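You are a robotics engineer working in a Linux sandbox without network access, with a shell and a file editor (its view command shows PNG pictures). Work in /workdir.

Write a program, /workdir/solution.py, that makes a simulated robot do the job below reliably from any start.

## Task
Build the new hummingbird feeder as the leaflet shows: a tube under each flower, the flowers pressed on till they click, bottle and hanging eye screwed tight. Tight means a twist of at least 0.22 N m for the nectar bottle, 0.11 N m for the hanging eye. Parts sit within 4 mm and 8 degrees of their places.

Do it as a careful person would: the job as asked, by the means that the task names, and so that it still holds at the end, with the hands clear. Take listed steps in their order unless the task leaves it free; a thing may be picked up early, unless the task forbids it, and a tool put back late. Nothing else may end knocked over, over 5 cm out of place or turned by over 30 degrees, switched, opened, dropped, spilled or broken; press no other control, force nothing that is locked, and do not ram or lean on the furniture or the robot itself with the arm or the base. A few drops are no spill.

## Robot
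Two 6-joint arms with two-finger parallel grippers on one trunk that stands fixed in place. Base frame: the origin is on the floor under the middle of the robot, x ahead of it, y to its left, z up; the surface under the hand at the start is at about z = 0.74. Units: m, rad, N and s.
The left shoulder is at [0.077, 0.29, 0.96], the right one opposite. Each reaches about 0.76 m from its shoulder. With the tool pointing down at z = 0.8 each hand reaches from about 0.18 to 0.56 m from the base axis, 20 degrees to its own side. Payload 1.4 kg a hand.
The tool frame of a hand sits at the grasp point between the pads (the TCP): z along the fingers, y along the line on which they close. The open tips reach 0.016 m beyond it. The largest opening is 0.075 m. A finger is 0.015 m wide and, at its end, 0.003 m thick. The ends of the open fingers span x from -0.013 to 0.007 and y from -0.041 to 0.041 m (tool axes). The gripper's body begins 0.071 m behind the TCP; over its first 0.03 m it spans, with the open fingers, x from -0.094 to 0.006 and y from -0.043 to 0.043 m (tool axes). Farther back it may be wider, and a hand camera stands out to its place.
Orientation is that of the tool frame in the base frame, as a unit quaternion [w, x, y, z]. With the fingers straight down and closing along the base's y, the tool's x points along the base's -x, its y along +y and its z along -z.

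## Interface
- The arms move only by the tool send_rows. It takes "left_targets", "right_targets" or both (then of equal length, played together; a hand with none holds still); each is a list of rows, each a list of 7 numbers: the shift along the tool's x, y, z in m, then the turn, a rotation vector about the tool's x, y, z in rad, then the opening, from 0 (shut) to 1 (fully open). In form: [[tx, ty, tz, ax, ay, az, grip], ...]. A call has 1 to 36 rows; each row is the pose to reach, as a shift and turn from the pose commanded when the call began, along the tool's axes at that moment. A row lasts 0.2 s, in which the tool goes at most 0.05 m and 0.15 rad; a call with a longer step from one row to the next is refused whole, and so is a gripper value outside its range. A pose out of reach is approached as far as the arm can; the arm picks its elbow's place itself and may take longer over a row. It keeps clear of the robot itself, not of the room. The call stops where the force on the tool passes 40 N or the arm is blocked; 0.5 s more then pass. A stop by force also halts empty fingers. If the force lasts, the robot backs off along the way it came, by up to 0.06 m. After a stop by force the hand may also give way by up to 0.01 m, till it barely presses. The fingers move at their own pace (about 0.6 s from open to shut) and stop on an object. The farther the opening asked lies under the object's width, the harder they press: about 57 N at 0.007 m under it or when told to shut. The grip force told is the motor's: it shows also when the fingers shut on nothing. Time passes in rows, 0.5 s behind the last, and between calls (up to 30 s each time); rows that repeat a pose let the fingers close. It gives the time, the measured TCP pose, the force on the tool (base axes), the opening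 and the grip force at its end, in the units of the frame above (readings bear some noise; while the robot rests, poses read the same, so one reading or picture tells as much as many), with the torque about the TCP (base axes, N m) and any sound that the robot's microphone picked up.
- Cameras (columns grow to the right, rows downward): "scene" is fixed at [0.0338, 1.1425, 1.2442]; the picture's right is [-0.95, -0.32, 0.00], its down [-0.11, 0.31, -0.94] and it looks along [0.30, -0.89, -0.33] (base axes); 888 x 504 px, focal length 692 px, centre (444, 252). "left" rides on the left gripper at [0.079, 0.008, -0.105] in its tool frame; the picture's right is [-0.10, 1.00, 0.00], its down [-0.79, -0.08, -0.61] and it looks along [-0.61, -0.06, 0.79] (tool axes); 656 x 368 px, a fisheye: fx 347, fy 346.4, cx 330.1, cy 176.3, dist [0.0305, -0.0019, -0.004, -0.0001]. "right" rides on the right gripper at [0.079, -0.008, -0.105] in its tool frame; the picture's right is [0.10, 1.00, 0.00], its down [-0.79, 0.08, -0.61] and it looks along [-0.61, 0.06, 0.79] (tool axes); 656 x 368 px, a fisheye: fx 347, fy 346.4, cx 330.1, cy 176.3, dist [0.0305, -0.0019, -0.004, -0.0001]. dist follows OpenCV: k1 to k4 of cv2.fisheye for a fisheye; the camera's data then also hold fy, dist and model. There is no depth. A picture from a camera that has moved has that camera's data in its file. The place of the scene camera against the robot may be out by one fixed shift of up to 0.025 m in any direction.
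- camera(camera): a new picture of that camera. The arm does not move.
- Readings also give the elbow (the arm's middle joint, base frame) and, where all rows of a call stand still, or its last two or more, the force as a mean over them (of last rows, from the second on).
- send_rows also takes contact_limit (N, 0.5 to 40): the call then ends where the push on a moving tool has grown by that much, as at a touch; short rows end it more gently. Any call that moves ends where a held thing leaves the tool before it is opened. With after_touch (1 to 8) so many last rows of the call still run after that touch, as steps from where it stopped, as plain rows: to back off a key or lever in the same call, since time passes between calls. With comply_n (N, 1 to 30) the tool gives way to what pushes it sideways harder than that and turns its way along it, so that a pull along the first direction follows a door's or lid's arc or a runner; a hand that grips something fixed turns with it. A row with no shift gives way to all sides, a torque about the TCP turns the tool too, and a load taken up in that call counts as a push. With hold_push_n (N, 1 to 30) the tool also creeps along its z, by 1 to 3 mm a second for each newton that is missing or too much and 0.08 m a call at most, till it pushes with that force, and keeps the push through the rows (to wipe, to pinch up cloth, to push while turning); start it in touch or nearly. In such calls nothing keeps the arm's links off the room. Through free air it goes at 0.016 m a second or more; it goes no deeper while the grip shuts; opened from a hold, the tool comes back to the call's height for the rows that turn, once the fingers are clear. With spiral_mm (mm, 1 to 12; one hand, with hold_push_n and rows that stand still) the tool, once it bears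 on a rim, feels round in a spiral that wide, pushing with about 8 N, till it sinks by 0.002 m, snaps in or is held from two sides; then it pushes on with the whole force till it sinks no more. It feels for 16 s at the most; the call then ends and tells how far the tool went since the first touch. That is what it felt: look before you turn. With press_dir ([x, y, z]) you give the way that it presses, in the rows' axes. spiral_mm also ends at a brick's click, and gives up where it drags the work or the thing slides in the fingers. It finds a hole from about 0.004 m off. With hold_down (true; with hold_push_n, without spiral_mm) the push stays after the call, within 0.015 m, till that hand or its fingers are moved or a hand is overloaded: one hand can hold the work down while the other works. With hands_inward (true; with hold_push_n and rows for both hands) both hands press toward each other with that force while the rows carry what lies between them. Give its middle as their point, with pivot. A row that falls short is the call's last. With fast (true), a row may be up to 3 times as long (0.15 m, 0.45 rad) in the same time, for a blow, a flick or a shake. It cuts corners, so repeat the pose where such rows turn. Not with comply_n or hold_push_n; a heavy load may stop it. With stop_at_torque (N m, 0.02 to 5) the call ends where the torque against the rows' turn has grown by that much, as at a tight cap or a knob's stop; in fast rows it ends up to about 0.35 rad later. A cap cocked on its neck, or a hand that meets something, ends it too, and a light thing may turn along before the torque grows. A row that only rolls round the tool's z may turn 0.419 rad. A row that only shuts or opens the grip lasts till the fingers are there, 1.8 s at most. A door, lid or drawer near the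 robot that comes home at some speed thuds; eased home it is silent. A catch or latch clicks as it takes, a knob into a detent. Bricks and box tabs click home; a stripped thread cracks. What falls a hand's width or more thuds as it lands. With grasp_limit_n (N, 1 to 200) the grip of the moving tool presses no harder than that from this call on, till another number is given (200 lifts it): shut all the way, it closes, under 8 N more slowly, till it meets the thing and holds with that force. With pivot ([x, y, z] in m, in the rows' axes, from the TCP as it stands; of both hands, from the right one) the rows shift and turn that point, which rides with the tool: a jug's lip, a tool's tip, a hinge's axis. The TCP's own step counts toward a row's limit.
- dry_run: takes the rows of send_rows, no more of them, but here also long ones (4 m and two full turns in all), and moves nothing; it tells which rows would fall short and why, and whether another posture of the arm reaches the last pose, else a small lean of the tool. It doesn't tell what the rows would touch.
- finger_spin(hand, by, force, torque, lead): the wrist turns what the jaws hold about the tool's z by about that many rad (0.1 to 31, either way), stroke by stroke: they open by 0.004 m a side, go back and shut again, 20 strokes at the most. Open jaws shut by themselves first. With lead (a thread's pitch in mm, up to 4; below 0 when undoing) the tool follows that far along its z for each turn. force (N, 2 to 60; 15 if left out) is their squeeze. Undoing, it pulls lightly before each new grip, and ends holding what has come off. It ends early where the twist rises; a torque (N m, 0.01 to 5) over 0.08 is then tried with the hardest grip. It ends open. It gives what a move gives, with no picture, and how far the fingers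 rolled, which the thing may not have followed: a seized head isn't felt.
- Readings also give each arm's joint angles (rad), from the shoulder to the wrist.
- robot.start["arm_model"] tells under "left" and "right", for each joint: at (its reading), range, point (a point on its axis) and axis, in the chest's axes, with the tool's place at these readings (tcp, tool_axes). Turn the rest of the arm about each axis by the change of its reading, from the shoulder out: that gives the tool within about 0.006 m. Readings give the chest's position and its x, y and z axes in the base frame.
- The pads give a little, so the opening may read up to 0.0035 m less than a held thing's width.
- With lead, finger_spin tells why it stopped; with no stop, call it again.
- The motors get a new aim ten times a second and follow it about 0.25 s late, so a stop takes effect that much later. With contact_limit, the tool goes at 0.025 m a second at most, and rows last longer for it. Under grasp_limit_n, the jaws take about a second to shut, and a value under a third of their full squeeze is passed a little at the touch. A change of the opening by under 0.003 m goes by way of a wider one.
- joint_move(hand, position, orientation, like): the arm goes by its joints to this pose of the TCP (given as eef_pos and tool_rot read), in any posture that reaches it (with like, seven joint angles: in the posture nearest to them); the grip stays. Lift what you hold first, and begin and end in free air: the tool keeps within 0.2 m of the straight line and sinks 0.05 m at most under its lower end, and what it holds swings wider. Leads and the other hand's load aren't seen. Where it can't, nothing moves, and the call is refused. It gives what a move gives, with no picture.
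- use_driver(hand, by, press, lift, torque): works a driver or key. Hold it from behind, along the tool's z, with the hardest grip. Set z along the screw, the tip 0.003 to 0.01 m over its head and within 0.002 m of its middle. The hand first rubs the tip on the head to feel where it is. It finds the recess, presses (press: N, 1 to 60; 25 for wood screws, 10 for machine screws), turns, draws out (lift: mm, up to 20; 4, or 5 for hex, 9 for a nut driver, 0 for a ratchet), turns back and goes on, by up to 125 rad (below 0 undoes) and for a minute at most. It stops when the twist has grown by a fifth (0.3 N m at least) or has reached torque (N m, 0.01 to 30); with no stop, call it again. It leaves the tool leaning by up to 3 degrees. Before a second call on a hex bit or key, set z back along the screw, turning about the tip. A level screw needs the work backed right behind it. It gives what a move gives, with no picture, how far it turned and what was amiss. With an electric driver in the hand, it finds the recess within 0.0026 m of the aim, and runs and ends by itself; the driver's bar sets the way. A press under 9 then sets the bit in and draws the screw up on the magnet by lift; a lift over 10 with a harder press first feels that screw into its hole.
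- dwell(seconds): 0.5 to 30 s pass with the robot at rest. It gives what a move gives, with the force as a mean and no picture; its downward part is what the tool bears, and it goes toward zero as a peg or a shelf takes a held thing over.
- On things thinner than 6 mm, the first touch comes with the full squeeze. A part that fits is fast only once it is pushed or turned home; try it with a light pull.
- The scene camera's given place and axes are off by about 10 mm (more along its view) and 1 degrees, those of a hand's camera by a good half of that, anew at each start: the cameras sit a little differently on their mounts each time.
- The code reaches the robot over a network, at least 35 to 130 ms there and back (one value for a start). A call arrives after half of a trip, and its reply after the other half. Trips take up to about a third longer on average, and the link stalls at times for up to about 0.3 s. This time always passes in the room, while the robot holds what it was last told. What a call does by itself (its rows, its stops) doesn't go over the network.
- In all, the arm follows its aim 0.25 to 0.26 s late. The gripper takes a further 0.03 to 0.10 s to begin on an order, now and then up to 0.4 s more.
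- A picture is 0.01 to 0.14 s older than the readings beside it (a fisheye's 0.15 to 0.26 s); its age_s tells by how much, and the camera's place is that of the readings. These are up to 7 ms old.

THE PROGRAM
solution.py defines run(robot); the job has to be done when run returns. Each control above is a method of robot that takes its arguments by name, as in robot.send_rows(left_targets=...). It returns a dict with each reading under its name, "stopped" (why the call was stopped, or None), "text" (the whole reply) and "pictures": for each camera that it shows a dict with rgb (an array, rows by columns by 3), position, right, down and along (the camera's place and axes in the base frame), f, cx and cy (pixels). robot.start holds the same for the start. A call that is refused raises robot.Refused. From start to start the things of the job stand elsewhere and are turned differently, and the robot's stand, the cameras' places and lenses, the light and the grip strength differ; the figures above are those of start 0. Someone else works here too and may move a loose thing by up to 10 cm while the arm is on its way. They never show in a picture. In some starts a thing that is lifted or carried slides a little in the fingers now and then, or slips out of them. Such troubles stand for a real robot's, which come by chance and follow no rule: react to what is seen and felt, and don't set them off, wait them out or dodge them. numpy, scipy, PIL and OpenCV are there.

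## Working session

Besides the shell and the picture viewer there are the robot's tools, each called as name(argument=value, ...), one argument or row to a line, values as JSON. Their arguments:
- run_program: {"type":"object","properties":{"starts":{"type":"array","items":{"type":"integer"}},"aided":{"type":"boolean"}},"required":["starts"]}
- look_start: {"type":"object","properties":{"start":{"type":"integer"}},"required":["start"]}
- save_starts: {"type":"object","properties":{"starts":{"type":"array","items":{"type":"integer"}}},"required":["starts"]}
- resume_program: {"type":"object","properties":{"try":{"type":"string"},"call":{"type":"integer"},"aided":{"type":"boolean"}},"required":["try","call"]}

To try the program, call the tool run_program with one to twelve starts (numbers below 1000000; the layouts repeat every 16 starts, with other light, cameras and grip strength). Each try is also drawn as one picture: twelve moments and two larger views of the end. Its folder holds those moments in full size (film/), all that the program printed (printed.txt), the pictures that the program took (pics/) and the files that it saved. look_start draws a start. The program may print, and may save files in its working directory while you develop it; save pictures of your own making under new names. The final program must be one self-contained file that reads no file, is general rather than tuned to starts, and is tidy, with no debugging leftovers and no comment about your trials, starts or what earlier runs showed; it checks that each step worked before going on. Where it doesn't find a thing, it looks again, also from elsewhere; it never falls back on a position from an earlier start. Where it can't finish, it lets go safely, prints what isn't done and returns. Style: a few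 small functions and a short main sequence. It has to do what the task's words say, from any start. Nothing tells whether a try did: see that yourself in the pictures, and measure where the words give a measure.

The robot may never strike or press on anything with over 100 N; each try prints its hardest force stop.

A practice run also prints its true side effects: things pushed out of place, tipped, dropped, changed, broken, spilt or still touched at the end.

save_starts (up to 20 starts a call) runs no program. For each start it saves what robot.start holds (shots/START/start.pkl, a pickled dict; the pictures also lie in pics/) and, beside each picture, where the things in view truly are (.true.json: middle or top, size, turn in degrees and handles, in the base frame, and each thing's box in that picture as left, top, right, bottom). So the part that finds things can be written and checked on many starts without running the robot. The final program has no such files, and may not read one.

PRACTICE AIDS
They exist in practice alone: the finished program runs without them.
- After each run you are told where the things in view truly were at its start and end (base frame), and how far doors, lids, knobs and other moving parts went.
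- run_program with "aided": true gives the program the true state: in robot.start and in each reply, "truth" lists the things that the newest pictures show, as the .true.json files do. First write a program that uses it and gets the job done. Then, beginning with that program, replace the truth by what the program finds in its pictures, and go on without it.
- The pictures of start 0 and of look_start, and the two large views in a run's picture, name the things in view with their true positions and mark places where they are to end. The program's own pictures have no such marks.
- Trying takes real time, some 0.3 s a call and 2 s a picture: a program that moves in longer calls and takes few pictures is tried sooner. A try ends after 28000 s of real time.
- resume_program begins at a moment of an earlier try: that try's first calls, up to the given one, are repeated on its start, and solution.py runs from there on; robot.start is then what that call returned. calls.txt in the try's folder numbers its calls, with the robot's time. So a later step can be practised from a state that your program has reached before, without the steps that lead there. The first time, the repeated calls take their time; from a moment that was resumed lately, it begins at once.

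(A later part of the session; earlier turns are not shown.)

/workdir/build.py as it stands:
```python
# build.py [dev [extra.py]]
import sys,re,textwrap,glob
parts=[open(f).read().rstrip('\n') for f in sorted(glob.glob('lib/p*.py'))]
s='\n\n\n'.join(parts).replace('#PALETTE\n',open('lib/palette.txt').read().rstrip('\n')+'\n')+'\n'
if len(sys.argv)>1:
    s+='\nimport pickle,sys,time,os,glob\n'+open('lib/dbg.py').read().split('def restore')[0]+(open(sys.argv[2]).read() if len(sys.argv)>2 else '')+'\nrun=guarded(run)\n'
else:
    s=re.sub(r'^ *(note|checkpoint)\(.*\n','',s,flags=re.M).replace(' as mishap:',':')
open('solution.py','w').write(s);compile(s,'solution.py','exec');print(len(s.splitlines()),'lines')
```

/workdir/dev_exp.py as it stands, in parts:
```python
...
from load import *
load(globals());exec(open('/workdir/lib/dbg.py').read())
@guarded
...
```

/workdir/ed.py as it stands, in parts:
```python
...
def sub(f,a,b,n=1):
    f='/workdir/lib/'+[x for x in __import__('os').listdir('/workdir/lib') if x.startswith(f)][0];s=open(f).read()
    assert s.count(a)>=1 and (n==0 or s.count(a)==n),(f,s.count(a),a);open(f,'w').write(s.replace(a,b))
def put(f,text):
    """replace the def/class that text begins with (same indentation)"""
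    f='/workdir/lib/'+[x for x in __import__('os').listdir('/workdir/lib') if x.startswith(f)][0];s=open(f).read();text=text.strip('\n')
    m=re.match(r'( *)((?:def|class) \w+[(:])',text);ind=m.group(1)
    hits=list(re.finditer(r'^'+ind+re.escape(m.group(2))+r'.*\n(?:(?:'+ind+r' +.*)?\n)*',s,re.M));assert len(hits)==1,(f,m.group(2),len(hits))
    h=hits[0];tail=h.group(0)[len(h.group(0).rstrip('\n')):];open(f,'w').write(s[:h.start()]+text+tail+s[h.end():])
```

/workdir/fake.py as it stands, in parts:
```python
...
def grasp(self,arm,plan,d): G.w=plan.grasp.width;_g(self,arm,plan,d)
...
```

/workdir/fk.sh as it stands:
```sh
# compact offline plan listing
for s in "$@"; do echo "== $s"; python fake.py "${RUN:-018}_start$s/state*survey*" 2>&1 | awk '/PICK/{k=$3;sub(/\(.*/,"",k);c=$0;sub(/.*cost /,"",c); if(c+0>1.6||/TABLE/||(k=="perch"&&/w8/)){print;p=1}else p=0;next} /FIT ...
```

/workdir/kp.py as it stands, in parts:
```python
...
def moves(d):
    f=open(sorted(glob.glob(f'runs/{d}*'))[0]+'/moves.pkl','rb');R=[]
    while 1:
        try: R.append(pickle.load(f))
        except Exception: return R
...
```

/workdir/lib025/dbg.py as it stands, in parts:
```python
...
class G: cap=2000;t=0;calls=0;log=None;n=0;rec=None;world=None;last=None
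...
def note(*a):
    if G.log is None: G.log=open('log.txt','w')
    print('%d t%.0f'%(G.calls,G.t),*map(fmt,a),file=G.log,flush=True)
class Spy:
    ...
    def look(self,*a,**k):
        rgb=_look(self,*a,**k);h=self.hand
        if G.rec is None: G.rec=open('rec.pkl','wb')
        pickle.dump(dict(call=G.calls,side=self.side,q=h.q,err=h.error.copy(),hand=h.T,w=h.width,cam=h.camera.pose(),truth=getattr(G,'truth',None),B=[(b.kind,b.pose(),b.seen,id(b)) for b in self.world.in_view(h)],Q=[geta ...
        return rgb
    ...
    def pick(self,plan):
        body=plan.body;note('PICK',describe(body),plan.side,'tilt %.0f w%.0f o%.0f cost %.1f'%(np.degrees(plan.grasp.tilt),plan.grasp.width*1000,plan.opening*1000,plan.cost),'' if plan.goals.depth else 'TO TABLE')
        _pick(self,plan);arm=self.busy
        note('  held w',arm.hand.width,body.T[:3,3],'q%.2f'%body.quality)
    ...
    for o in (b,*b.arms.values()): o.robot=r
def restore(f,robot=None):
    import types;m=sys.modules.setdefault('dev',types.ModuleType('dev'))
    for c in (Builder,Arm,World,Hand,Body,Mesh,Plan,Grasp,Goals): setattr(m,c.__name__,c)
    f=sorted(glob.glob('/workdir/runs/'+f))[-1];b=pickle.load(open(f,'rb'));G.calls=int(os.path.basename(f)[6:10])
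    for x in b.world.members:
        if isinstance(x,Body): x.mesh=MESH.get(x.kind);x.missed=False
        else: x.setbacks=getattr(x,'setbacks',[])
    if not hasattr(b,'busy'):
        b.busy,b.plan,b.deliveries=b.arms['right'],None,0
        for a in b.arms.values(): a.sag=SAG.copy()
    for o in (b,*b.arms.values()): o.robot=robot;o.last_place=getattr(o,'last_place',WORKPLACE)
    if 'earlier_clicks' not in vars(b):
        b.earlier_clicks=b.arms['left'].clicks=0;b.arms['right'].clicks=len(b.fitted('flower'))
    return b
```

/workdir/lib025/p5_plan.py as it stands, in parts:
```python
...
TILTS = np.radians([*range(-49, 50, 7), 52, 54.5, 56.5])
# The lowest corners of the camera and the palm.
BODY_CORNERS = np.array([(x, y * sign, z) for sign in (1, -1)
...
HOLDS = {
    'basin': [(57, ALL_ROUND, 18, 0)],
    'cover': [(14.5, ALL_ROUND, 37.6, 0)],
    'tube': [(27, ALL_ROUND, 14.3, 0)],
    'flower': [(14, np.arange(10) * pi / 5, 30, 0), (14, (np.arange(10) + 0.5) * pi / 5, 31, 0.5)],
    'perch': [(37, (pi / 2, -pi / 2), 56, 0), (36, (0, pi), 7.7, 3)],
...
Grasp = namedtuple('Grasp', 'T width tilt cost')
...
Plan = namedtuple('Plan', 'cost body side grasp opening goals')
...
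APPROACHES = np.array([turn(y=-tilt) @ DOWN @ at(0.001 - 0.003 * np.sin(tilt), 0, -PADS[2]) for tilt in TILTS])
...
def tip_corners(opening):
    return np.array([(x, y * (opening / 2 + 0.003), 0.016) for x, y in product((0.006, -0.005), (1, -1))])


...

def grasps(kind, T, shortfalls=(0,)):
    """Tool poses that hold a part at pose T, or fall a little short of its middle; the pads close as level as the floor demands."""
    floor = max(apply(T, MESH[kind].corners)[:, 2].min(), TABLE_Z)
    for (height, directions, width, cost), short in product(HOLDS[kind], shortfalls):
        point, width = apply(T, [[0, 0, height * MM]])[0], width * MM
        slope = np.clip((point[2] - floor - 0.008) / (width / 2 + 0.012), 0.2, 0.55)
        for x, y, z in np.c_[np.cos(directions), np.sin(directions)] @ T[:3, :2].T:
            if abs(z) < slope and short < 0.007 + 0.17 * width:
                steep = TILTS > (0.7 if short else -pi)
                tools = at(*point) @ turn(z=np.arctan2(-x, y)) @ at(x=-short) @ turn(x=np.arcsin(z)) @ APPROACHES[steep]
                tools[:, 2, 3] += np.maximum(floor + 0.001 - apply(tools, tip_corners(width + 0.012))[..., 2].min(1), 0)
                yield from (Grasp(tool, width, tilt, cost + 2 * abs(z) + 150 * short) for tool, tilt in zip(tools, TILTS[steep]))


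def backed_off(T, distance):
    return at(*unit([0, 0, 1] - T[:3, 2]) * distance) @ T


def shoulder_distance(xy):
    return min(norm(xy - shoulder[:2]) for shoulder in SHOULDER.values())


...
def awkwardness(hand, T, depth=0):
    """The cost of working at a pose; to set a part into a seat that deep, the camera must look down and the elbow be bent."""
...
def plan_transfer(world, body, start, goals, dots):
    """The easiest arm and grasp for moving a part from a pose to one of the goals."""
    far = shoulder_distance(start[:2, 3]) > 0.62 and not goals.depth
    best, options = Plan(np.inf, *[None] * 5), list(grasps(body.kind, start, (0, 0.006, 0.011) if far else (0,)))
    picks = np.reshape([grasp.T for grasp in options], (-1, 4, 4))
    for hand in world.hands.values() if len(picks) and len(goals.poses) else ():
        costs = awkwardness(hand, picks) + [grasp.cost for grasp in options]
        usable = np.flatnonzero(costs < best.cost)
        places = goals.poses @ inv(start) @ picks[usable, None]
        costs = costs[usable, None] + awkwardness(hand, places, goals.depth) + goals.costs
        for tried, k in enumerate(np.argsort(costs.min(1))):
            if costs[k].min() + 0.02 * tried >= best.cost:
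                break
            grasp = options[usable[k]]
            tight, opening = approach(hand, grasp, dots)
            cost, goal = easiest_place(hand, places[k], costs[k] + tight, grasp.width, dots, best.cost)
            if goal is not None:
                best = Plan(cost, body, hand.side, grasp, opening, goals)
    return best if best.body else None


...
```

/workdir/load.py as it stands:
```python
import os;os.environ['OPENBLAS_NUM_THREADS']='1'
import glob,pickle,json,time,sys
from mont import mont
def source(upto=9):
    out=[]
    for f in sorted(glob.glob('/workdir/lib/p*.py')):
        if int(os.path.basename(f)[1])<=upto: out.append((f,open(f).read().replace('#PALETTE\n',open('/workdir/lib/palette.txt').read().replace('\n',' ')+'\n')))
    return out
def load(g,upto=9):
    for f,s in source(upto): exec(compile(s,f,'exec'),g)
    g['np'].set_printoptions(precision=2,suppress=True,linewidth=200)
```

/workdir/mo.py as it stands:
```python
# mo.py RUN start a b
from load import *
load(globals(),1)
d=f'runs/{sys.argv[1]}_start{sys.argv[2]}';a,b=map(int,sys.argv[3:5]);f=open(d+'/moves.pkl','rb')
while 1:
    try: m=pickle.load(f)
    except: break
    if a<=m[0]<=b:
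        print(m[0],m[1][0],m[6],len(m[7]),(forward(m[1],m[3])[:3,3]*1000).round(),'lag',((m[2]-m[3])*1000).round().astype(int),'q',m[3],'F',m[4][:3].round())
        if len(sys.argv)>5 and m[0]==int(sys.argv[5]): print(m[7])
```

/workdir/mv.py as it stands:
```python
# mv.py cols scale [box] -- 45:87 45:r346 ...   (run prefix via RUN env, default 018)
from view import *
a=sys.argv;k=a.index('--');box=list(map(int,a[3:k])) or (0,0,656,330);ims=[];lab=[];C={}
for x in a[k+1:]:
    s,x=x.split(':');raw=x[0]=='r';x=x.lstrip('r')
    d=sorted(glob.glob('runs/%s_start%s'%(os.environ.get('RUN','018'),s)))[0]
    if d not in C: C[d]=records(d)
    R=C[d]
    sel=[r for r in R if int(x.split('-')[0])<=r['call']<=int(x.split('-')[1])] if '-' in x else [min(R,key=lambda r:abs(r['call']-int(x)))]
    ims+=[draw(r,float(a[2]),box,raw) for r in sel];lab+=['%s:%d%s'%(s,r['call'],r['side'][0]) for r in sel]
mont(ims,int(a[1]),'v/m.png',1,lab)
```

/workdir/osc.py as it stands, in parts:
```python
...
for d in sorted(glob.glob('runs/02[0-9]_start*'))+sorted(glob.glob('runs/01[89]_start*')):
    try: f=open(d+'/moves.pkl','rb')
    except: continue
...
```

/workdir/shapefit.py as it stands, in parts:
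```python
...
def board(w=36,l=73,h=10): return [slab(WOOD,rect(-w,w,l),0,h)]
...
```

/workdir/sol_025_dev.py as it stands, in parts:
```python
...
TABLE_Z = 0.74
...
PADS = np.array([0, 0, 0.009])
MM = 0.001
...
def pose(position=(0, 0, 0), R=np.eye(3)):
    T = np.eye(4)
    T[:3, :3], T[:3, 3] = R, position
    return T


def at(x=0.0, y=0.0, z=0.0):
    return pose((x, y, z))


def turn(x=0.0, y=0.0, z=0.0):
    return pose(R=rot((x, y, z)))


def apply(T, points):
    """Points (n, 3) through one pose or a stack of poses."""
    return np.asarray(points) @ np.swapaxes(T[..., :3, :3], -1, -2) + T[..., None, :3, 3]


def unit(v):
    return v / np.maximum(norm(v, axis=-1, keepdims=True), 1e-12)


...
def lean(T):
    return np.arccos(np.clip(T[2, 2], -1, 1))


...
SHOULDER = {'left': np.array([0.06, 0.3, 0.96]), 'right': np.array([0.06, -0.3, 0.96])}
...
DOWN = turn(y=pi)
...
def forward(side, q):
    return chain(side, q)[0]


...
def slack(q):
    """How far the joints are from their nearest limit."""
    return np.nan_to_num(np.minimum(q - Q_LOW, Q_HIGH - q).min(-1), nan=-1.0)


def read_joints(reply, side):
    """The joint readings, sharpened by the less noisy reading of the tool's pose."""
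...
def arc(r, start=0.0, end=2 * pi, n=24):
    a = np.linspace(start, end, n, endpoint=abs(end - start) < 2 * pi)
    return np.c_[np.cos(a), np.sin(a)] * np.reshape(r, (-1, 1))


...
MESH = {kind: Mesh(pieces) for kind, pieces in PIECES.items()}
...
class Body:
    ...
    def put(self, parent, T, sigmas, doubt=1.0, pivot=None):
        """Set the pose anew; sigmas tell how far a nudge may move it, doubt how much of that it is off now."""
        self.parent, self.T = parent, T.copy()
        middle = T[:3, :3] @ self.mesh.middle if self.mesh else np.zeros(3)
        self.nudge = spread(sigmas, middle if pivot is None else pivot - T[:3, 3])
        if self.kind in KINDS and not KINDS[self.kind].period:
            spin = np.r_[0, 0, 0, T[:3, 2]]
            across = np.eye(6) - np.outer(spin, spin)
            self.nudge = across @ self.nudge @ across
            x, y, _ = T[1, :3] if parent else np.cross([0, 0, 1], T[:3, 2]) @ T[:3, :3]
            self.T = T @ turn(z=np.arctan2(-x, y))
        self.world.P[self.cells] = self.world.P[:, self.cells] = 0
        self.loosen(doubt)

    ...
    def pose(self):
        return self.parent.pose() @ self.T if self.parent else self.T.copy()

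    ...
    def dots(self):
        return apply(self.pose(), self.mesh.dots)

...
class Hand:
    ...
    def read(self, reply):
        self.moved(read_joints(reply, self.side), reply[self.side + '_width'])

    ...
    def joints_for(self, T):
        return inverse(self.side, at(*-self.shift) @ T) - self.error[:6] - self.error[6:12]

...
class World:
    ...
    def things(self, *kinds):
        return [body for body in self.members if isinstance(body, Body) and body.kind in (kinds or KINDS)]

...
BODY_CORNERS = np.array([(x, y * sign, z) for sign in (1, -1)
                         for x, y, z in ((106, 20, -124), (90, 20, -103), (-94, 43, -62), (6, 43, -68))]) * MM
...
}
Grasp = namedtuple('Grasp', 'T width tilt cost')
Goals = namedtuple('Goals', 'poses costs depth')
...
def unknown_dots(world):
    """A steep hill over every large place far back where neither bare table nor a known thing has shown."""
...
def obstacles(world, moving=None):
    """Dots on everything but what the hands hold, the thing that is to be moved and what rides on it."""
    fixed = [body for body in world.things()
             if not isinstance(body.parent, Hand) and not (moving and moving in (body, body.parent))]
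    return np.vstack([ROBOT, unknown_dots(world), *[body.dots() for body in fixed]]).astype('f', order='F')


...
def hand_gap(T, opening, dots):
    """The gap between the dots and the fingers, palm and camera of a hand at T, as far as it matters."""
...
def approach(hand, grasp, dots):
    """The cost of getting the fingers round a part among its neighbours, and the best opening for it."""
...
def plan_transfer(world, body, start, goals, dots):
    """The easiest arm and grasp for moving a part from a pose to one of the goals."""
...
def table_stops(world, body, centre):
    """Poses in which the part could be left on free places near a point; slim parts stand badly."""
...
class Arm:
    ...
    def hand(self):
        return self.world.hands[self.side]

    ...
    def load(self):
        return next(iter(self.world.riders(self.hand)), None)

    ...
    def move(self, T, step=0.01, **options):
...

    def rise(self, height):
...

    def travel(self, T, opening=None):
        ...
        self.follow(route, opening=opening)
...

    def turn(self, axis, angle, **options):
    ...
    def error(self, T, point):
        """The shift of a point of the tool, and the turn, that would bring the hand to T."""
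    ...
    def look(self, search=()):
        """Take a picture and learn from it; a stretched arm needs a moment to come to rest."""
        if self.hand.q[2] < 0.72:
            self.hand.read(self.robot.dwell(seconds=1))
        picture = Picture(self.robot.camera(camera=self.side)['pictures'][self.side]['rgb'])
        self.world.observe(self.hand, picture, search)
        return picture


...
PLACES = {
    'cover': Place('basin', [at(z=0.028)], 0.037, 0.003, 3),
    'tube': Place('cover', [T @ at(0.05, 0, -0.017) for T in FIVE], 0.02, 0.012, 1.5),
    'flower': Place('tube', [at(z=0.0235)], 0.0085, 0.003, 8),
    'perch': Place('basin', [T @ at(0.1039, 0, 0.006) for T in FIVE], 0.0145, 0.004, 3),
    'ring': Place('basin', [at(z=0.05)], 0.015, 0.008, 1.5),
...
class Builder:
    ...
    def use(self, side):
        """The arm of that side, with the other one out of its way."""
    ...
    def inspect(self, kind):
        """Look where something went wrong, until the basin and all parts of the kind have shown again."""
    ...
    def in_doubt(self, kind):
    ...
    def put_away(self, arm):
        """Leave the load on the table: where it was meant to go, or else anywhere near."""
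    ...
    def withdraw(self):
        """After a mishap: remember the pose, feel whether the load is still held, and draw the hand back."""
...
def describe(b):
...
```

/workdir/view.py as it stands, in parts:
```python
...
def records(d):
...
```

```bash
cd /workdir && python - <<'E'
from ed import *
sub('p4','''            x, y, _ = T[1, :3] if parent else np.cross([0, 0, 1], T[:3, 2]) @ T[:3, :3]
            self.T = T @ turn(z=np.arctan2(-x, y))''','''            x, y, z = T[1, :3] * np.copysign(1, T[1, 1]) if parent else np.cross([0, 0, 1], T[:3, 2]) @ T[:3, :3]
            self.T = T @ turn(z=np.arctan2(-x, y + abs(z)))''')
s=open('lib/p5_plan.py').read()
a=s.index('def grasps(');b=s.index('def backed_off')
s=s[:a]+'''def holds(kind, T, rough):
    """Where the pads may close on a part at pose T: point, direction, width and cost. Rough holds take it any way round."""
    for height, directions, width, cost in HOLDS[kind]:
        for direction in np.c_[np.cos(directions), np.sin(directions)] @ T[:3, :2].T:
            yield apply(T, [[0, 0, height * MM]])[0], direction, width * MM, cost
    middle = apply(T, [MESH[kind].middle])[0]
    for direction in np.c_[arc(1), np.zeros(24)] if rough else ():
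        extent = (apply(T, MESH[kind].corners) - middle) @ direction
        if np.ptp(extent) < 0.064:
            yield middle + direction * (extent.min() + extent.max()) / 2, direction, np.ptp(extent), 4


def grasps(kind, T, far=False):
    """Tool poses that hold a part at pose T, with the pads as level as the floor demands; for a far part, poorer ones too."""
    floor = max(apply(T, MESH[kind].corners)[:, 2].min(), TABLE_Z)
    shortfalls = (0, 0.006, 0.011) if far else (0,)
    for (point, (x, y, z), width, cost), short in product(holds(kind, T, far and abs(T[2, 2]) < 0.5), shortfalls):
        slope = np.clip((point[2] - floor - 0.008) / (width / 2 + 0.012), 0.2, 0.55)
        if abs(z) < slope and short < 0.007 + 0.17 * width:
            steep = TILTS > (0.7 if short else -pi)
            tools = at(*point) @ turn(z=np.arctan2(-x, y)) @ at(x=-short) @ turn(x=np.arcsin(z)) @ APPROACHES[steep]
            tools[:, 2, 3] += np.maximum(floor + 0.001 - apply(tools, tip_corners(width + 0.012))[..., 2].min(1), 0)
            yield from (Grasp(tool, width, tilt, cost + 2 * abs(z) + 150 * short) for tool, tilt in zip(tools, TILTS[steep]))


'''+s[b:]
open('lib/p5_plan.py','w').write(s)
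sub('p5','''    far = shoulder_distance(start[:2, 3]) > 0.62 and not goals.depth
    best, options = Plan(np.inf, *[None] * 5), list(grasps(body.kind, start, (0, 0.006, 0.011) if far else (0,)))''','''    far = shoulder_distance(start[:2, 3]) > (0.62 if lean(start) < 0.5 else 0.48) and not goals.depth
    best, options = Plan(np.inf, *[None] * 5), list(grasps(body.kind, start, far))''')
sub('p5','''        costs = awkwardness(hand, picks) + [grasp.cost for grasp in options]
''','''        costs = awkwardness(hand, picks) + [grasp.cost for grasp in options]
        if body.kind == 'tube':
            costs += 5 * (hand.joints_for(picks)[:, 2] < STEADY_ELBOW + 0.06)
''')
sub('p5','''# The lowest corners of''','''# With the elbow bent less than this (rad), the hand does not keep still.
STEADY_ELBOW = 0.72
# The lowest corners of''')
sub('p6','self.hand.q[2] < 0.72','self.hand.q[2] < STEADY_ELBOW')
E
python build.py dev; RUN=025 sh fk.sh 66 68 75; python fake.py "025_start68/state_04*tube*" tube | cut -c1-130
```

```text
2033 lines
== 66
107 t2 PICK tube(401 245 756 l0 h0 c2) left tilt 35 w14 o46 cost 2.1 
113 t2 FIT [551.1 -14.4] left tilt 35 r579 q3 1.17 q5 0.2 q6 0.4
121 t2 PICK basin(501 -17 773 l0 h3 c2) left tilt 21 w18 o37 cost 6.7 TO TABLE
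127 t2 SET [395.0 -15.0] lean 0 left tilt 21 r456 q3 1.63 q5 -0.1 q6 -0.0
162 t3 PICK flower(281 -347 749 l0 h105 c2) right tilt 7 w30 o49 cost 1.8 
168 t3 FIT [412.7 -61.8] right tilt 7 r424 q3 1.38 q5 -0.0 q6 0.1
176 t3 PICK flower(510 -487 749 l0 h63 c2) right tilt 14 w30 o49 cost 1.9 
182 t4 FIT [408.2 33.2] right tilt 14 r479 q3 1.21 q5 -0.0 q6 -0.0
288 t5 PICK bottle(608 -94 766 l90 h84 c2) right tilt -14 w56 o75 cost 4.7 TO TABLE
294 t6 SET [450.0 -137.8] lean 90 right tilt -14 r400 q3 1.44 q5 0.2 q6 -1.1
300 t6 PICK bottle(450 -205 767 l90 h-90 c2) right tilt 56 w56 o75 cost 1.8 
306 t6 FIT [395.0 -15.0] right tilt -33 r439 q3 1.31 q5 0.6 q6 -1.3
501 t9 END missing {}
== 68
75 t1 PICK tube(721 262 756 l0 h-2 c2) left tilt 42 w14 o46 cost 2.0 
82 t1 FIT [496.1 -84.1] left tilt 42 r576 q3 1.46 q5 0.4 q6 0.4
90 t1 PICK basin(487 -133 773 l0 h8 c2) right tilt 7 w18 o37 cost 7.6 TO TABLE
97 t5 SET [390.0 -105.0] lean 0 right tilt 7 r382 q3 1.73 q5 -0.1 q6 -0.8
103 t5 PICK tube(655 -46 756 l0 h-1 c2) right tilt 42 w14 o46 cost 2.3 
109 t5 FIT [359.6 -65.4] right tilt 42 r375 q3 2.45 q5 -0.2 q6 -0.2
117 t5 PICK tube(717 122 756 l0 h-0 c2) left tilt 49 w14 o46 cost 6.6 
124 t8 FIT [418.3 -63.8] left tilt 49 r504 q3 2.06 q5 -0.2 q6 -0.2
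175 t8 PICK flower(702 -282 749 l0 h51 c2) right tilt 42 w30 o49 cost 2.3 
181 t9 FIT [391.3 -155.0] right tilt 42 r356 q3 2.54 q5 0.2 q6 0.2
189 t9 HOPELESS flower no hand can get at the flower
340 t10 PICK moat(770 203 753 l0 h1 c2) left tilt 54 w52 o70 cost 2.9 TO TABLE
347 t12 SET [500.0 240.0] lean 0 left tilt 54 r438 q3 2.44 q5 0.4 q6 0.3
433 t13 END missing {'flower': 1}
== 75
45 t1 PICK flower(253 -61 749 l0 h74 c2) right tilt -7 w30 o49 cost 0.6 TO TABLE
51 t1 SET [380.0 -300.0] lean 0 right tilt -7 r320 q3 1.75 q5 -0.0 q6 -0.1
57 t1 PICK tube(280 -57 746 l82 h-99 c2) right tilt 42 w14 o46 cost 3.6 
63 t9 FIT [376.3 -135.4] right tilt -40 r360 q3 1.34 q5 0.5 q6 -0.8
255 t14 PICK perch(296 -345 765 l0 h92 c2) right tilt 7 w8 o40 cost 2.9 
261 t17 FIT [433.2 -218.0] right tilt 7 r380 q3 1.70 q5 -0.0 q6 0.1
284 t18 PICK basin(422 -115 773 l0 h60 c2) right tilt 7 w18 o37 cost 0.1 TO TABLE
291 t18 SET [360.0 -30.0] lean 0 right tilt 7 r402 q3 1.56 q5 -0.1 q6 -0.1
297 t18 PICK bottle(346 -217 766 l89 h-177 c2) right tilt 21 w56 o75 cost 3.2 TO TABLE
303 t20 SET [643.2 -386.4] lean 90 right tilt 22 r533 q3 0.94 q5 -0.3 q6 -0.8
510 t23 END missing {}
426 t0 PICK tube(725 131 746 l85 h51 c1) left tilt 49 w31 o50 cost 17.9 TO TABLE
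432 t4 SET [366.3 297.1] lean 90 left tilt 44 r316 q3 2.79 q5 0.4 q6 0.4
438 t4 PICK tube(380 305 746 l90 h30 c2) left tilt -35 w14 o46 cost 6.3 TO TABLE
444 t8 SET [490.0 280.0] lean 0 left tilt 55 r419 q3 2.59 q5 -0.0 q6 -0.1
450 t8 PICK tube(490 280 756 l0 h0 c2) left tilt 7 w14 o46 cost -0.1 
456 t8 FIT [359.5 -63.4] left tilt 7 r469 q3 1.25 q5 0.0 q6 -0.0
465 t8 END missing {'flower': 5, 'perch': 5, 'ring': 1, 'bottle': 1, 'moat': 1, 'eye': 1}
```

```bash
cd /workdir && cat > t4.py <<'E'
from fake import *
for st in sys.argv[1:]:
    b=restore(st+'/state*survey*',Rb);w=b.world
    for body in w.things(*PLACES):
        r=shoulder_distance(body.T[:2,3])
        if r>0.66:
            side=min(SHOULDER,key=lambda s:norm(body.T[:2,3]-SHOULDER[s][:2]));h=w.hands[side];dots=obstacles(w,body)
            O=list(grasps(body.kind,body.pose(),True));Q=h.joints_for(np.array([g.T for g in O]))
            k=np.argsort(-np.nan_to_num(Q[:,2]))[:200]
            ok=[i for i in k if approach(h,O[i],dots)[0]<np.inf]
            print(st,describe(body),'r%.0f'%(r*1000),'best q3 %.2f'%Q[k[0],2],'free q3 %.2f tilt %.0f cost %.1f'%(Q[ok[0],2],np.degrees(O[ok[0]].tilt),O[ok[0]].cost) if ok else None,(h.error[:6]*1000).round(),(h.shift*1000).round())
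E
python t4.py 025_start68 024_start52 021_start36 025_start67 024_start51 025_start74 025_start69
```

```text
025_start68 flower(757 -450 749 l0 h86 c2) r713 best q3 0.94 free q3 nan tilt 14 cost 0.5 [-10.  -3.  -4.  12. -14. -55.] [ 2.  3. -1.]
025_start68 tube(717 122 756 l0 h-0 c2) r680 best q3 1.47 free q3 1.31 tilt 56 cost 0.9 [  3.  -3.   9. 114.  -4.  17.] [30. -2. -2.]
025_start68 moat(770 203 753 l0 h1 c2) r717 best q3 1.19 free q3 1.04 tilt -42 cost 0.0 [  3.  -3.   9. 114.  -4.  17.] [30. -2. -2.]
025_start68 tube(721 262 756 l0 h-2 c2) r662 best q3 1.59 free q3 1.59 tilt -49 cost 0.0 [  3.  -3.   9. 114.  -4.  17.] [30. -2. -2.]
024_start52 flower(756 -451 749 l0 h85 c2) r712 best q3 0.96 free q3 nan tilt 14 cost 0.5 [ -9.  -3. -10.  20. -13. -49.] [ 2.  3. -3.]
024_start52 tube(716 122 756 l0 h2 c2) r680 best q3 1.46 free q3 1.32 tilt -42 cost 0.0 [  0.   1.  15. 104. -10.   6.] [29. -2. -0.]
024_start52 moat(770 202 753 l0 h-1 c2) r717 best q3 1.17 free q3 1.04 tilt -42 cost 0.0 [  0.   1.  15. 104. -10.   6.] [29. -2. -0.]
024_start52 tube(721 262 756 l0 h-0 c2) r662 best q3 1.58 free q3 1.58 tilt -49 cost 0.0 [  0.   1.  15. 104. -10.   6.] [29. -2. -0.]
021_start36 flower(756 -449 749 l0 h84 c2) r712 best q3 0.98 free q3 0.38 tilt -35 cost 0.0 [ -6.  -3.  -6.  16.  -9. -52.] [ 2.  3. -2.]
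021_start36 tube(716 123 756 l0 h0 c2) r679 best q3 1.48 free q3 1.32 tilt -42 cost 0.0 [  1.  -5.  11. 113. -12.  -0.] [30. -3. -3.]
021_start36 moat(769 203 753 l0 h-3 c2) r715 best q3 1.20 free q3 1.07 tilt -42 cost 0.0 [  1.  -5.  11. 113. -12.  -0.] [30. -3. -3.]
021_start36 tube(720 262 756 l0 h-0 c2) r661 best q3 1.60 free q3 1.60 tilt -49 cost 0.0 [  1.  -5.  11. 113. -12.  -0.] [30. -3. -3.]
025_start67 flower(693 89 749 l0 h53 c2) r667 best q3 1.30 free q3 0.57 tilt 54 cost 2.2 [ -4.   3. -23. -20.  -8.  30.] [-12.  -1.  -2.]
024_start51 flower(693 89 749 l0 h55 c2) r668 best q3 1.28 free q3 0.65 tilt -42 cost 0.5 [ -1.   4. -15. -28.  -3.  42.] [-12.  -1.   1.]
025_start74 moat(766 159 753 l0 h-6 c2) r720 best q3 0.91 free q3 0.70 tilt -42 cost 0.0 [  3.   2. -15.  26.  11. -31.] [ 2.  2. -2.]
025_start69 moat(705 154 753 l0 h3 c2) r661 best q3 1.39 free q3 1.28 tilt -42 cost 0.0 [ -8.  -0. -12.  -1. -26. -29.] [-4.  1. -1.]
```

```bash
cd /workdir && grep -E "PICK flower\(75|HOPE|END" runs/0*_start36/log.txt runs/0*_start20/log.txt| cut -c1-150; cat > t5.py <<'E'
from fake import *
b=restore('025_start68/state*survey*',Rb);w=b.world
print([describe(x) for x in w.things() if x.T[0,3]>0.55 and x.T[1,3]<-0.2])
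body=max(w.things('flower'),key=lambda b:b.T[0,3]);h=w.hands['right'];dots=obstacles(w,body)
O=list(grasps(body.kind,body.pose(),True));Q=h.joints_for(np.array([g.T for g in O]))
for i in np.argsort(-np.nan_to_num(Q[:,2])):
    if slack(Q[i])>0 and Q[i,2]>.4:
        g=O[i];o=g.width+.013
        print('q3 %.2f tilt %.0f c%.1f'%(Q[i,2],np.degrees(g.tilt),g.cost),'unk %.0f'%(1000*hand_gap(g.T,o,unknown_dots(w))),[(x.kind,round(1000*hand_gap(g.T,o,x.dots()))) for x in w.things() if x is not body and hand_gap(g.T,o,x.dots())<.02],'tab %.0f'%(1000*(apply(g.T,BODY_CORNERS)[:,2].min()-TABLE_Z)))
E
python t5.py | head -30
```

```text
runs/018_start36/log.txt:412 t1172 HOPELESS cover no cover is to be seen
runs/018_start36/log.txt:412 t1172 HOPELESS tube there is no seat for a tube
runs/018_start36/log.txt:412 t1172 HOPELESS flower there is no seat for a flower
runs/018_start36/log.txt:1268 t2518 HOPELESS perch no hand can get at the perch
runs/018_start36/log.txt:1437 t2963 HOPELESS ring it failed too often
runs/018_start36/log.txt:1918 t3737 END missing {'cover': 1, 'tube': 5, 'flower': 5, 'perch': np.int64(3), 'ring': 1}
runs/021_start36/log.txt:699 t1106 PICK flower(756 -451 749 l1 h85 c2) right tilt 52 w30 o49 cost 6.1 TO TABLE
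runs/021_start36/log.txt:709 t1126 PICK flower(756 -451 749 l1 h85 c2) right tilt 52 w30 o49 cost 7.2 TO TABLE
['flower(702 -282 749 l0 h51 c2)', 'board(621 -376 745 l0 h-0 c2)', 'flower(757 -450 749 l0 h86 c2)']
q3 0.73 tilt 56 c1.7 unk 40 [('board', -12)] tab 0
q3 0.72 tilt 56 c2.2 unk 40 [('board', -12), ('flower', 20)] tab 0
q3 0.64 tilt 56 c0.9 unk 40 [('board', -13)] tab 0
q3 0.63 tilt 56 c1.4 unk 40 [('board', -12)] tab 0
q3 0.63 tilt 54 c1.7 unk 40 [('board', -7)] tab 6
q3 0.61 tilt 54 c2.2 unk 40 [('board', -7)] tab 6
q3 0.51 tilt 54 c0.9 unk 40 [('board', -7)] tab 6
q3 0.51 tilt 56 c0.0 unk 40 [('board', -13)] tab 0
q3 0.48 tilt 54 c1.4 unk 40 [('board', -7)] tab 6
q3 0.48 tilt 56 c0.5 unk 40 [('board', -12)] tab 0
q3 0.41 tilt 52 c1.7 unk 40 [('board', 0)] tab 13grep: runs/0*_start20/log.txt: No such file or directory
```

```bash
cd /workdir && python - <<'E'
from ed import *
put('p5','''def grasps(kind, T, far=False):
    """Tool poses that hold a part at pose T, with the pads as level as the floor demands; for a far part, poorer ones too."""
    floor = max(apply(T, MESH[kind].corners)[:, 2].min(), TABLE_Z)
    shortfalls = SHORTFALLS if far else SHORTFALLS[:1]
    for (point, (x, y, z), width, cost), (short, high, risk) in product(holds(kind, T, far and abs(T[2, 2]) < 0.5), shortfalls):
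        slope = np.clip((point[2] - floor - 0.008) / (width / 2 + 0.012), 0.2, 0.55)
        if abs(z) < slope and short < 0.0065 + 0.3 * width:
            steep = TILTS > (0.7 if short else -pi)
            tools = at(*point) @ turn(z=np.arctan2(-x, y)) @ at(-short, 0, high) @ turn(x=np.arcsin(z)) @ APPROACHES[steep]
            tools[:, 2, 3] += np.maximum(floor + 0.001 - apply(tools, tip_corners(width + 0.012))[..., 2].min(1), 0)
            yield from (Grasp(tool, width, tilt, cost + 2 * abs(z) + risk) for tool, tilt in zip(tools, TILTS[steep]))
''')
sub('p5','''Grasp = namedtuple(''','''# By how much the pads may stay short of a far part's middle and above it, and at what cost.
SHORTFALLS = [(0, 0, 0), (0.006, 0, 0.6), (0.011, 0, 1.6), (0.015, 0, 3), (0.006, 0.004, 1.4), (0.011, 0.004, 2.4), (0.015, 0.004, 4)]
Grasp = namedtuple(''')
E
cat > x_far.py <<'E'
exec(open('/workdir/lib/dbg.py').read().split('def restore')[1].join(['def restore','']))
def run(robot):
    import json
    q=robot.start['right_eef_pos']
    for f in ('025_start68','024_start52'):
        b=restore(f+'/state*survey*',robot)
        if abs(read_joints(robot.start,'right')-b.arms['right'].hand.q).max()<0.0015 and abs(read_joints(robot.start,'left')-b.arms['left'].hand.q).max()<0.0015: break
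    note(f);w=b.world
    for kind in ('flower','moat','tube'):
      troubled=False
      for _ in range(6):
        try:
            if troubled:
                b.withdraw()
                if b.in_doubt(kind): b.inspect(kind)
                troubled=False
            if b.holder: b.put_away(b.holder);continue
            body=max(w.things(kind),key=lambda x:shoulder_distance(x.T[:2,3]))
            if shoulder_distance(body.T[:2,3])<0.67: break
            for w.leeway in (0,0.004):
                plan=plan_transfer(w,body,body.T,table_stops(w,body,np.array([.42,np.clip(body.T[1,3],-.2,.2)])),obstacles(w,body))
                if plan: break
            if not plan: note('HOPELESS',describe(body));break
            note('q3 %.2f risk %.1f'%(w.hands[plan.side].joints_for(plan.grasp.T)[2],plan.grasp.cost),w.leeway)
            b.pick(plan)
        except Mishap as m: note('MISHAP',m);troubled=True
E
python build.py dev x_far.py; RUN=025 sh fk.sh 68
```

```text
2061 lines
== 68
75 t2 PICK tube(721 262 756 l0 h-2 c2) left tilt 42 w14 o46 cost 2.0 
82 t2 FIT [496.1 -84.1] left tilt 42 r576 q3 1.46 q5 0.4 q6 0.4
90 t2 PICK basin(487 -133 773 l0 h8 c2) right tilt 7 w18 o37 cost 7.6 TO TABLE
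97 t6 SET [390.0 -105.0] lean 0 right tilt 7 r382 q3 1.73 q5 -0.1 q6 -0.8
103 t6 PICK tube(655 -46 756 l0 h-1 c2) right tilt 42 w14 o46 cost 2.3 
109 t6 FIT [359.6 -65.4] right tilt 42 r375 q3 2.45 q5 -0.2 q6 -0.2
117 t7 PICK tube(717 122 756 l0 h-0 c2) left tilt 49 w14 o46 cost 6.6 
124 t10 FIT [418.3 -63.8] left tilt 49 r504 q3 2.06 q5 -0.2 q6 -0.2
175 t11 PICK flower(702 -282 749 l0 h51 c2) right tilt 42 w30 o49 cost 2.3 
181 t11 FIT [391.3 -155.0] right tilt 42 r356 q3 2.54 q5 0.2 q6 0.2
189 t11 PICK flower(757 -450 749 l0 h86 c2) right tilt 52 w31 o50 cost 10.5 TO TABLE
195 t13 SET [435.0 -255.0] lean 0 right tilt 52 r357 q3 2.66 q5 0.4 q6 0.4
365 t15 PICK moat(770 203 753 l0 h1 c2) left tilt 54 w52 o70 cost 2.9 TO TABLE
372 t17 SET [500.0 240.0] lean 0 left tilt 54 r438 q3 2.44 q5 0.4 q6 0.3
458 t18 END missing {}
```

resume_program(
  try="025_start68",
  call=30,
  aided=true,
)

```text
start 68: the program ran to its end; ended at 206 s after 87 calls; force stops 0; side effects: none; picture: runs/031_start68/film.png
truly, at the start (base frame, m): feeder basin middle [0.493, -0.132, 0.773], turned -82.0 degrees; feeder cover middle [0.573, 0.111, 0.751], turned 106.0 degrees; feed tube middle [0.718, 0.262, 0.756], turned -76.0 degrees; feeder perch middle [0.426, -0.351, 0.765], turned -95.0 degrees; feed tube middle [0.714, 0.122, 0.756], turned 144.0 degrees; feeder perch middle [0.422, -0.396, 0.765], turned -95.0 degrees; feed tube middle [0.351, 0.166, 0.756], turned 141.0 degrees; feeder perch middle [0.418, -0.442, 0.765], turned -95.0 degrees; feed tube middle [0.653, -0.045, 0.756], turned -177.0 degrees; feeder perch middle [0.414, -0.488, 0.765], turned -95.0 degrees; feed tube middle [0.339, -0.134, 0.756], turned 2.0 degrees; feeder perch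 middle [0.409, -0.534, 0.765], turned -95.0 degrees; seal ring middle [0.702, 0.351, 0.743], turned -156.0 degrees; ant moat middle [0.768, 0.203, 0.753], turned -172.0 degrees; feeder flower middle [0.701, -0.281, 0.75], turned 141.0 degrees; feeder flower middle [0.755, -0.449, 0.75], turned 103.0 degrees
truly, at the end (base frame, m): feeder basin middle [0.493, -0.132, 0.773], turned -82.0 degrees; feeder cover middle [0.573, 0.111, 0.751], turned 106.0 degrees; feed tube middle [0.718, 0.262, 0.756], turned -76.0 degrees; feeder perch middle [0.426, -0.351, 0.765], turned -95.0 degrees; feed tube middle [0.498, 0.215, 0.746], turned -171.0 degrees; feeder perch middle [0.422, -0.396, 0.765], turned -95.0 degrees; feed tube middle [0.351, 0.166, 0.756], turned 141.0 degrees; feeder perch middle [0.418, -0.442, 0.765], turned -95.0 degrees; feed tube middle [0.653, -0.045, 0.756], turned -177.0 degrees; feeder perch middle [0.414, -0.488, 0.765], turned -95.0 degrees; feed tube middle [0.339, -0.134, 0.756], turned 2.0 degrees; feeder perch middle [0.409, -0.534, 0.765], turned -95.0 degrees; seal ring middle [0.702, 0.351, 0.743], turned -156.0 degrees; ant moat middle [0.385, 0.316, 0.764], turned 85.0 degrees; feeder flower middle [0.701, -0.281, 0.75], turned 141.0 degrees; feeder flower middle [0.846, -0.488, 0.75], turned -163.0 degrees
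```

```bash
cd /workdir && cat runs/031*/log.txt | cut -c1-150
```

```text
30 t0 025_start68
30 t0 q3 0.52 risk 4.5 0
30 t0 PICK flower(757 -450 749 l0 h86 c2) right tilt 52 w31 o50 cost 9.5 TO TABLE
42 t76   width 0.0
42 t76 MISHAP the fingers missed the flower
44 t80 q3 0.55 risk 4.5 0
44 t80 PICK flower(756 -451 749 l0 h86 c2) right tilt 52 w31 o50 cost 10.4 TO TABLE
47 t84 MISHAP the flower does not show where it was
48 t87 HOPELESS flower(852 -491 749 l0 h106 c1)
48 t87 q3 0.85 risk 0.0 0
48 t87 PICK moat(770 202 753 l0 h1 c2) left tilt 54 w52 o70 cost 1.6 TO TABLE
60 t111 MISHAP the fingers did not get round the moat
61 t114 q3 0.76 risk 0.0 0
61 t114 PICK moat(773 202 753 l0 h1 c2) left tilt 54 w52 o70 cost 2.9 TO TABLE
71 t127   width 50.2
73 t129   held w 50.2 [17.6 0.3 21.0] q0.75
73 t129 SET [368.5 311.6] lean 90 left tilt -34 r331 q3 1.31 q5 -0.2 q6 0.3
82 t145 MISHAP the moat does not show where it was
86 t154 q3 1.01 risk 0.6 0
86 t154 PICK tube(718 122 756 l0 h-0 c2) left tilt 49 w14 o46 cost 2.7 TO TABLE
94 t168 MISHAP the fingers did not get round the tube
95 t171 q3 1.01 risk 0.6 0
95 t171 PICK tube(718 122 756 l0 h-0 c2) left tilt 49 w14 o46 cost 3.8 TO TABLE
106 t186   width 13.0
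108 t189   held w 13.0 [16.1 0.1 30.5] q0.89
108 t189 SET [500.0 204.1] lean 90 left tilt -41 r445 q3 1.51 q5 0.7 q6 -1.3
117 t206   lies tube(500 217 750 l89 h89 c2)
117 t206 cpu 6
```

```bash
cd /workdir && python mo.py 031 68 31 43 | cut -c1-140;  python mo.py 031 68 86 106 | cut -c1-140; RUN=031 python mv.py 4 2.2 230 70 430 220 -- 68:34-39 68:r39 68:56 68:92 68:100 68:102
```

```text
31 r follow 24 [ 719. -434.  802.] lag [  4 -12   2  -6  -3   3] q [-0.17  1.23  0.84  0.18  0.18  0.19] F [-7.  1. -1.]
34 r follow 5 [ 730. -437.  784.] lag [  0 -12   5 -10   5   1] q [-0.17  1.33  0.72  0.19  0.17  0.18] F [ 0.  1. -2.]
37 r follow 5 [ 739. -440.  770.] lag [-1 -9  2 -5  1 -1] q [-0.17  1.43  0.57  0.23  0.17  0.18] F [ 7. -2. -1.]
40 r shake 10 [ 739. -441.  770.] lag [-1 -8  0 -7  0 -4] q [-0.17  1.43  0.57  0.22  0.18  0.17] F [ 4.  0. -2.]
41 r grip 2 [ 739. -441.  770.] lag [-2 -8 -2 -5 -1 -3] q [-0.17  1.43  0.57  0.22  0.18  0.17] F [ 4. -1. -2.]
42 r grip 2 [ 739. -441.  770.] lag [-2 -8 -1 -5 -1 -3] q [-0.17  1.43  0.57  0.22  0.18  0.17] F [ 5. -1. -1.]
43 r grip 2 [ 739. -441.  770.] lag [-2 -8 -1 -5 -1 -3] q [-0.17  1.43  0.57  0.22  0.18  0.17] F [ 6.  0. -1.]
87 l follow 23 [679. 113. 835.] lag [ 1 -6 -7 -5 -1  3] q [-0.34  1.01  1.17  0.03 -0.24 -0.24] F [ 2. -2. -0.]
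90 l follow 6 [695. 112. 823.] lag [ 1 -4  5  2 -1 -1] q [-0.33  1.09  1.08  0.01 -0.24 -0.23] F [ 2. -1.  0.]
92 l follow 6 [699. 115. 800.] lag [  0   3 -18   5  -4  -2] q [-0.32  1.16  1.03  0.01 -0.23 -0.23] F [-2.  0. -0.]
94 l shake 10 [703. 113. 806.] lag [  1   4 -13   1   0   1] q [-0.33  1.15  1.03 -0.01 -0.23 -0.23] F [-4.  1.  0.]
95 l follow 12 [702. 114. 842.] lag [  0 -13   4  -3   0   0] q [-0.33  1.09  1.    0.09 -0.23 -0.23] F [ 5. -2. -1.]
96 l follow 8 [682. 115. 835.] lag [ -1 -11  -4   5   1   0] q [-0.34  1.02  1.16  0.02 -0.24 -0.23] F [-0. -0. -1.]
99 l follow 6 [694. 111. 820.] lag [ 3 -4  1  7  2  0] q [-0.33  1.09  1.08  0.   -0.24 -0.23] F [-0. -0. -0.]
101 l follow 6 [700. 114. 800.] lag [  0  -8   9 -14  -4  -2] q [-0.32  1.17  1.01  0.03 -0.23 -0.23] F [1. 0. 1.]
103 l shake 10 [698. 114. 796.] lag [ 0 -9 -2 -2 -4 -2] q [-0.32  1.17  1.02  0.02 -0.22 -0.22] F [ 1. -1. -1.]
104 l shake 10 [701. 113. 798.] lag [ 0 -6 -9  1 -6 -2] q [-0.32  1.16  1.03 -0.   -0.22 -0.22] F [-4.  2. -0.]
105 l grip 2 [701. 112. 798.] lag [ 1 -9 -3 -1 -4 -3] q [-0.33  1.17  1.02 -0.   -0.22 -0.22] F [ 3. -1.  1.]
106 l grip 2 [701. 113. 799.] lag [  1 -10  -3  -1  -4  -3] q [-0.33  1.17  1.02 -0.   -0.22 -0.22] F [ 3. -1. -1.]
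```

View /workdir/v/m.png

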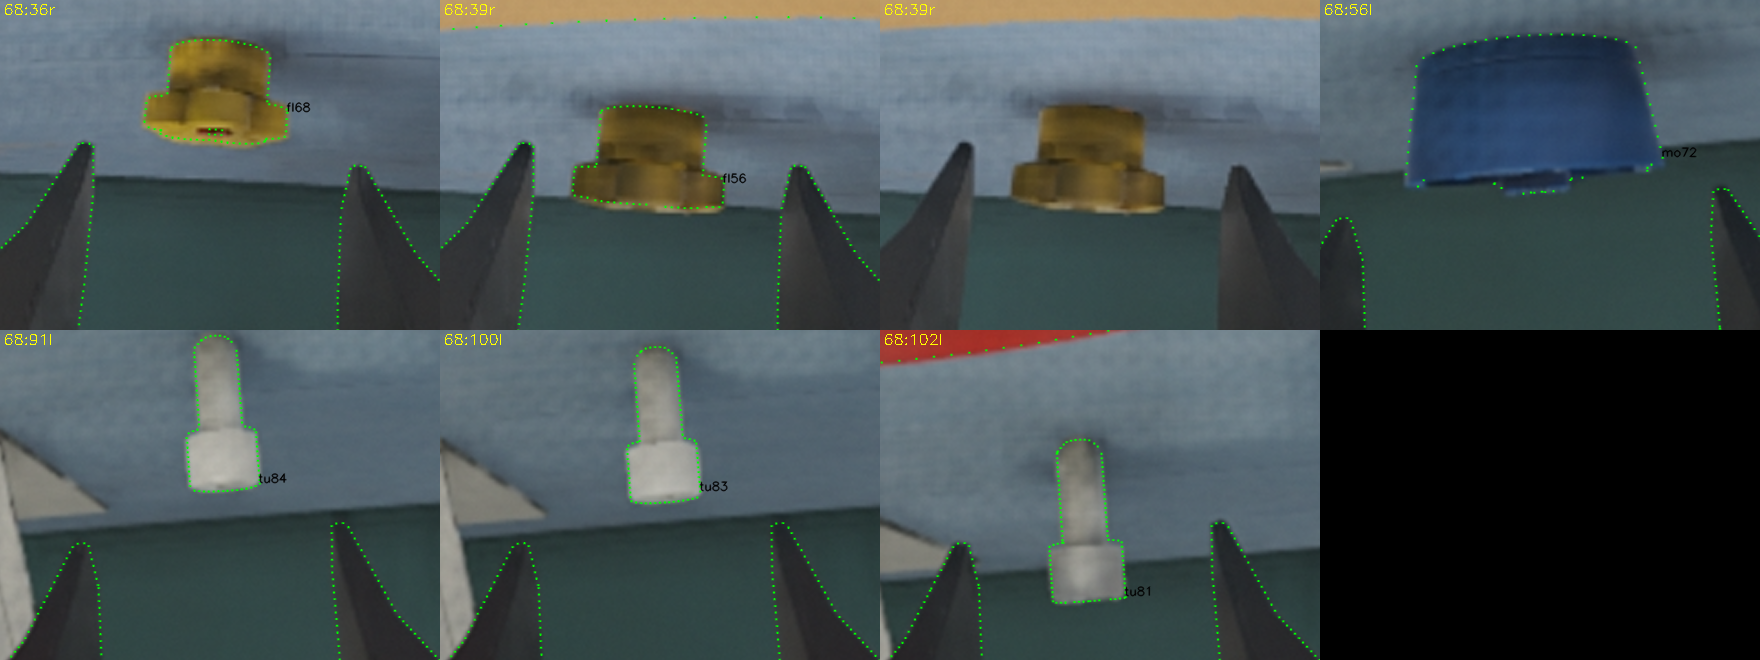

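```bash
cd /workdir && cat > t6.py <<'E'
from view import *
import re
for d in sorted(glob.glob('runs/02[1-5]_start*')+glob.glob('runs/03*')):
    try: L=open(d+'/log.txt').read().splitlines()
    except: continue
    R=None
    for i,l in enumerate(L):
        m=re.search(r'PICK (\w+)\((\S+) (\S+) .*tilt (\d+)',l)
        if m and int(m[4])>=49 and 'width' in L[i+1]:
            c=int(L[i+1].split()[0]);R=R or records(d);r=[r for r in R if r['call']<c][-1]
            f=open(d+'/moves.pkl','rb')
            while (mv:=pickle.load(f))[0]<c-1: pass
            T=r['hand']@inv(forward(r['side'],r['q']+r['err'][:6]))@forward(r['side'],mv[3]+r['err'][:6])
            B=min((b[1] for b in r['B'] if b[0]==m[1]),key=lambda B:norm(B[:3,3]-T[:3,3]))
            u=unit(T[:3,2]*[1,1,0]);p=apply(T,[PADS])[0]-B[:3,3]
            print(d[5:],c,l[l.index('PICK')+5:][:80],'rad %.1f z %.1f'%(1000*p@u,1000*p[2]),L[i+1].split()[-1])
E
python t6.py
```

```text
025_start66 768 bottle(439 -184 767 l92 h-90 c2) right tilt 56 w56 o75 cost 2.0  rad -72.1 z 2.0 54.4
025_start67 520 flower(692 91 749 l1 h54 c2) left tilt 49 w30 o49 cost 10.4 TO TABLE rad 1.3 z 15.6 28.1
025_start67 963 eye(712 -244 760 l0 h97 c2) right tilt 54 w28 o47 cost 3.0 TO TABLE rad -0.5 z 28.8 28.6
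025_start69 711 moat(704 152 753 l0 h3 c2) left tilt 49 w52 o70 cost 2.5 TO TABLE rad 0.0 z 23.2 49.7
025_start74 803 moat(767 156 753 l1 h-6 c2) left tilt 56 w52 o70 cost 6.9 TO TABLE rad -10.6 z 22.6 48.7
031_start68 42 flower(757 -450 749 l0 h86 c2) right tilt 52 w31 o50 cost 9.5 TO TABLE rad -14.2 z 20.1 0.0
031_start68 71 moat(773 202 753 l0 h1 c2) left tilt 54 w52 o70 cost 2.9 TO TABLE rad 0.7 z 23.5 50.2
031_start68 106 tube(718 122 756 l0 h-0 c2) left tilt 49 w14 o46 cost 3.8 TO TABLE rad -5.4 z 26.5 13.0
```

```bash
cd /workdir; ls runs/021_start36 | head -3; grep -A8 -E "PICK flower\(75" runs/021_start36/log.txt | cut -c1-120 | head -12; ls runs/031_start68/film
```

```text
calls.txt
film
film.png
699 t1106 PICK flower(756 -451 749 l1 h85 c2) right tilt 52 w30 o49 cost 6.1 TO TABLE
708 t1123 MISHAP the fingers did not get round the flower
709 t1126 PICK flower(756 -451 749 l1 h85 c2) right tilt 52 w30 o49 cost 7.2 TO TABLE
725 t1148   held w 28.2 [15.1 0.2 32.2] q0.88
725 t1148 SET [445.0 -260.0] lean 0 right tilt 48 r373 q3 2.57 q5 0.0 q6 0.1
734 t1164   lies flower(446 -262 749 l0 h97 c2)
734 t1164 PICK flower(446 -262 749 l0 h97 c2) right tilt 7 w30 o49 cost 0.0 
745 t1179   held w 28.6 [0.9 -0.0 21.9] q0.90
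745 t1179 FIT [449.6 -169.2] right tilt 5 r410 q3 1.50 q5 -0.0 q6 -0.3
757 t1195   aimed [-0.5 -0.1 10.8] -2.8 5.3 q0.87
758 t1197   down 2.5 [-0.2 0.9 8.6]
00_0s.png
01_16s.png
02_34s.png
03_44s.png
04_62s.png
05_75s.png
06_93s.png
07_108s.png
08_136s.png
09_153s.png
10_184s.png
11_206s.png
```

```bash
cd /workdir && cat > x_cam.py <<'E'
exec(open('/workdir/lib/dbg.py').read().split('def restore')[1].join(['def restore','']))
def run(robot):
    b=restore('025_start68/state*survey*',robot);w=b.world;arm=b.use('right');h=arm.hand
    body=max(w.things('flower'),key=lambda x:x.T[0,3]);board=w.things('board')[0]
    for tilt in (62,):
      T=at(*body.T[:2,3],0.754)@turn(z=-0.21)@at(x=-0.02)@turn(y=-np.radians(tilt))@DOWN@at(*-PADS)
      arm.travel(at(z=0.06)@T,0.06);arm.look()
      for z in np.arange(0.042,0.008,-0.003):
        arm.move(at(z=z)@T,0.002);arm.look()
        print('z%.0f tip %.1f cam %.1f corners %s gap %.1f'%(z*1000,1000*(apply(h.T,[PADS])[0,2]-.754),1000*(h.camera.pose()[2,3]-.74),(1000*(apply(h.T,BODY_CORNERS)[[0,1,4,5],2]-.74)).round(1),1000*hand_gap(h.T,0.06,board.dots())),((arm.command-h.q)*1000).round()[1:4],np.round(G.last['right_wrist_force']))
      arm.rise(0.04)
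E
python build.py dev x_cam.py
```

```text
2046 lines
```

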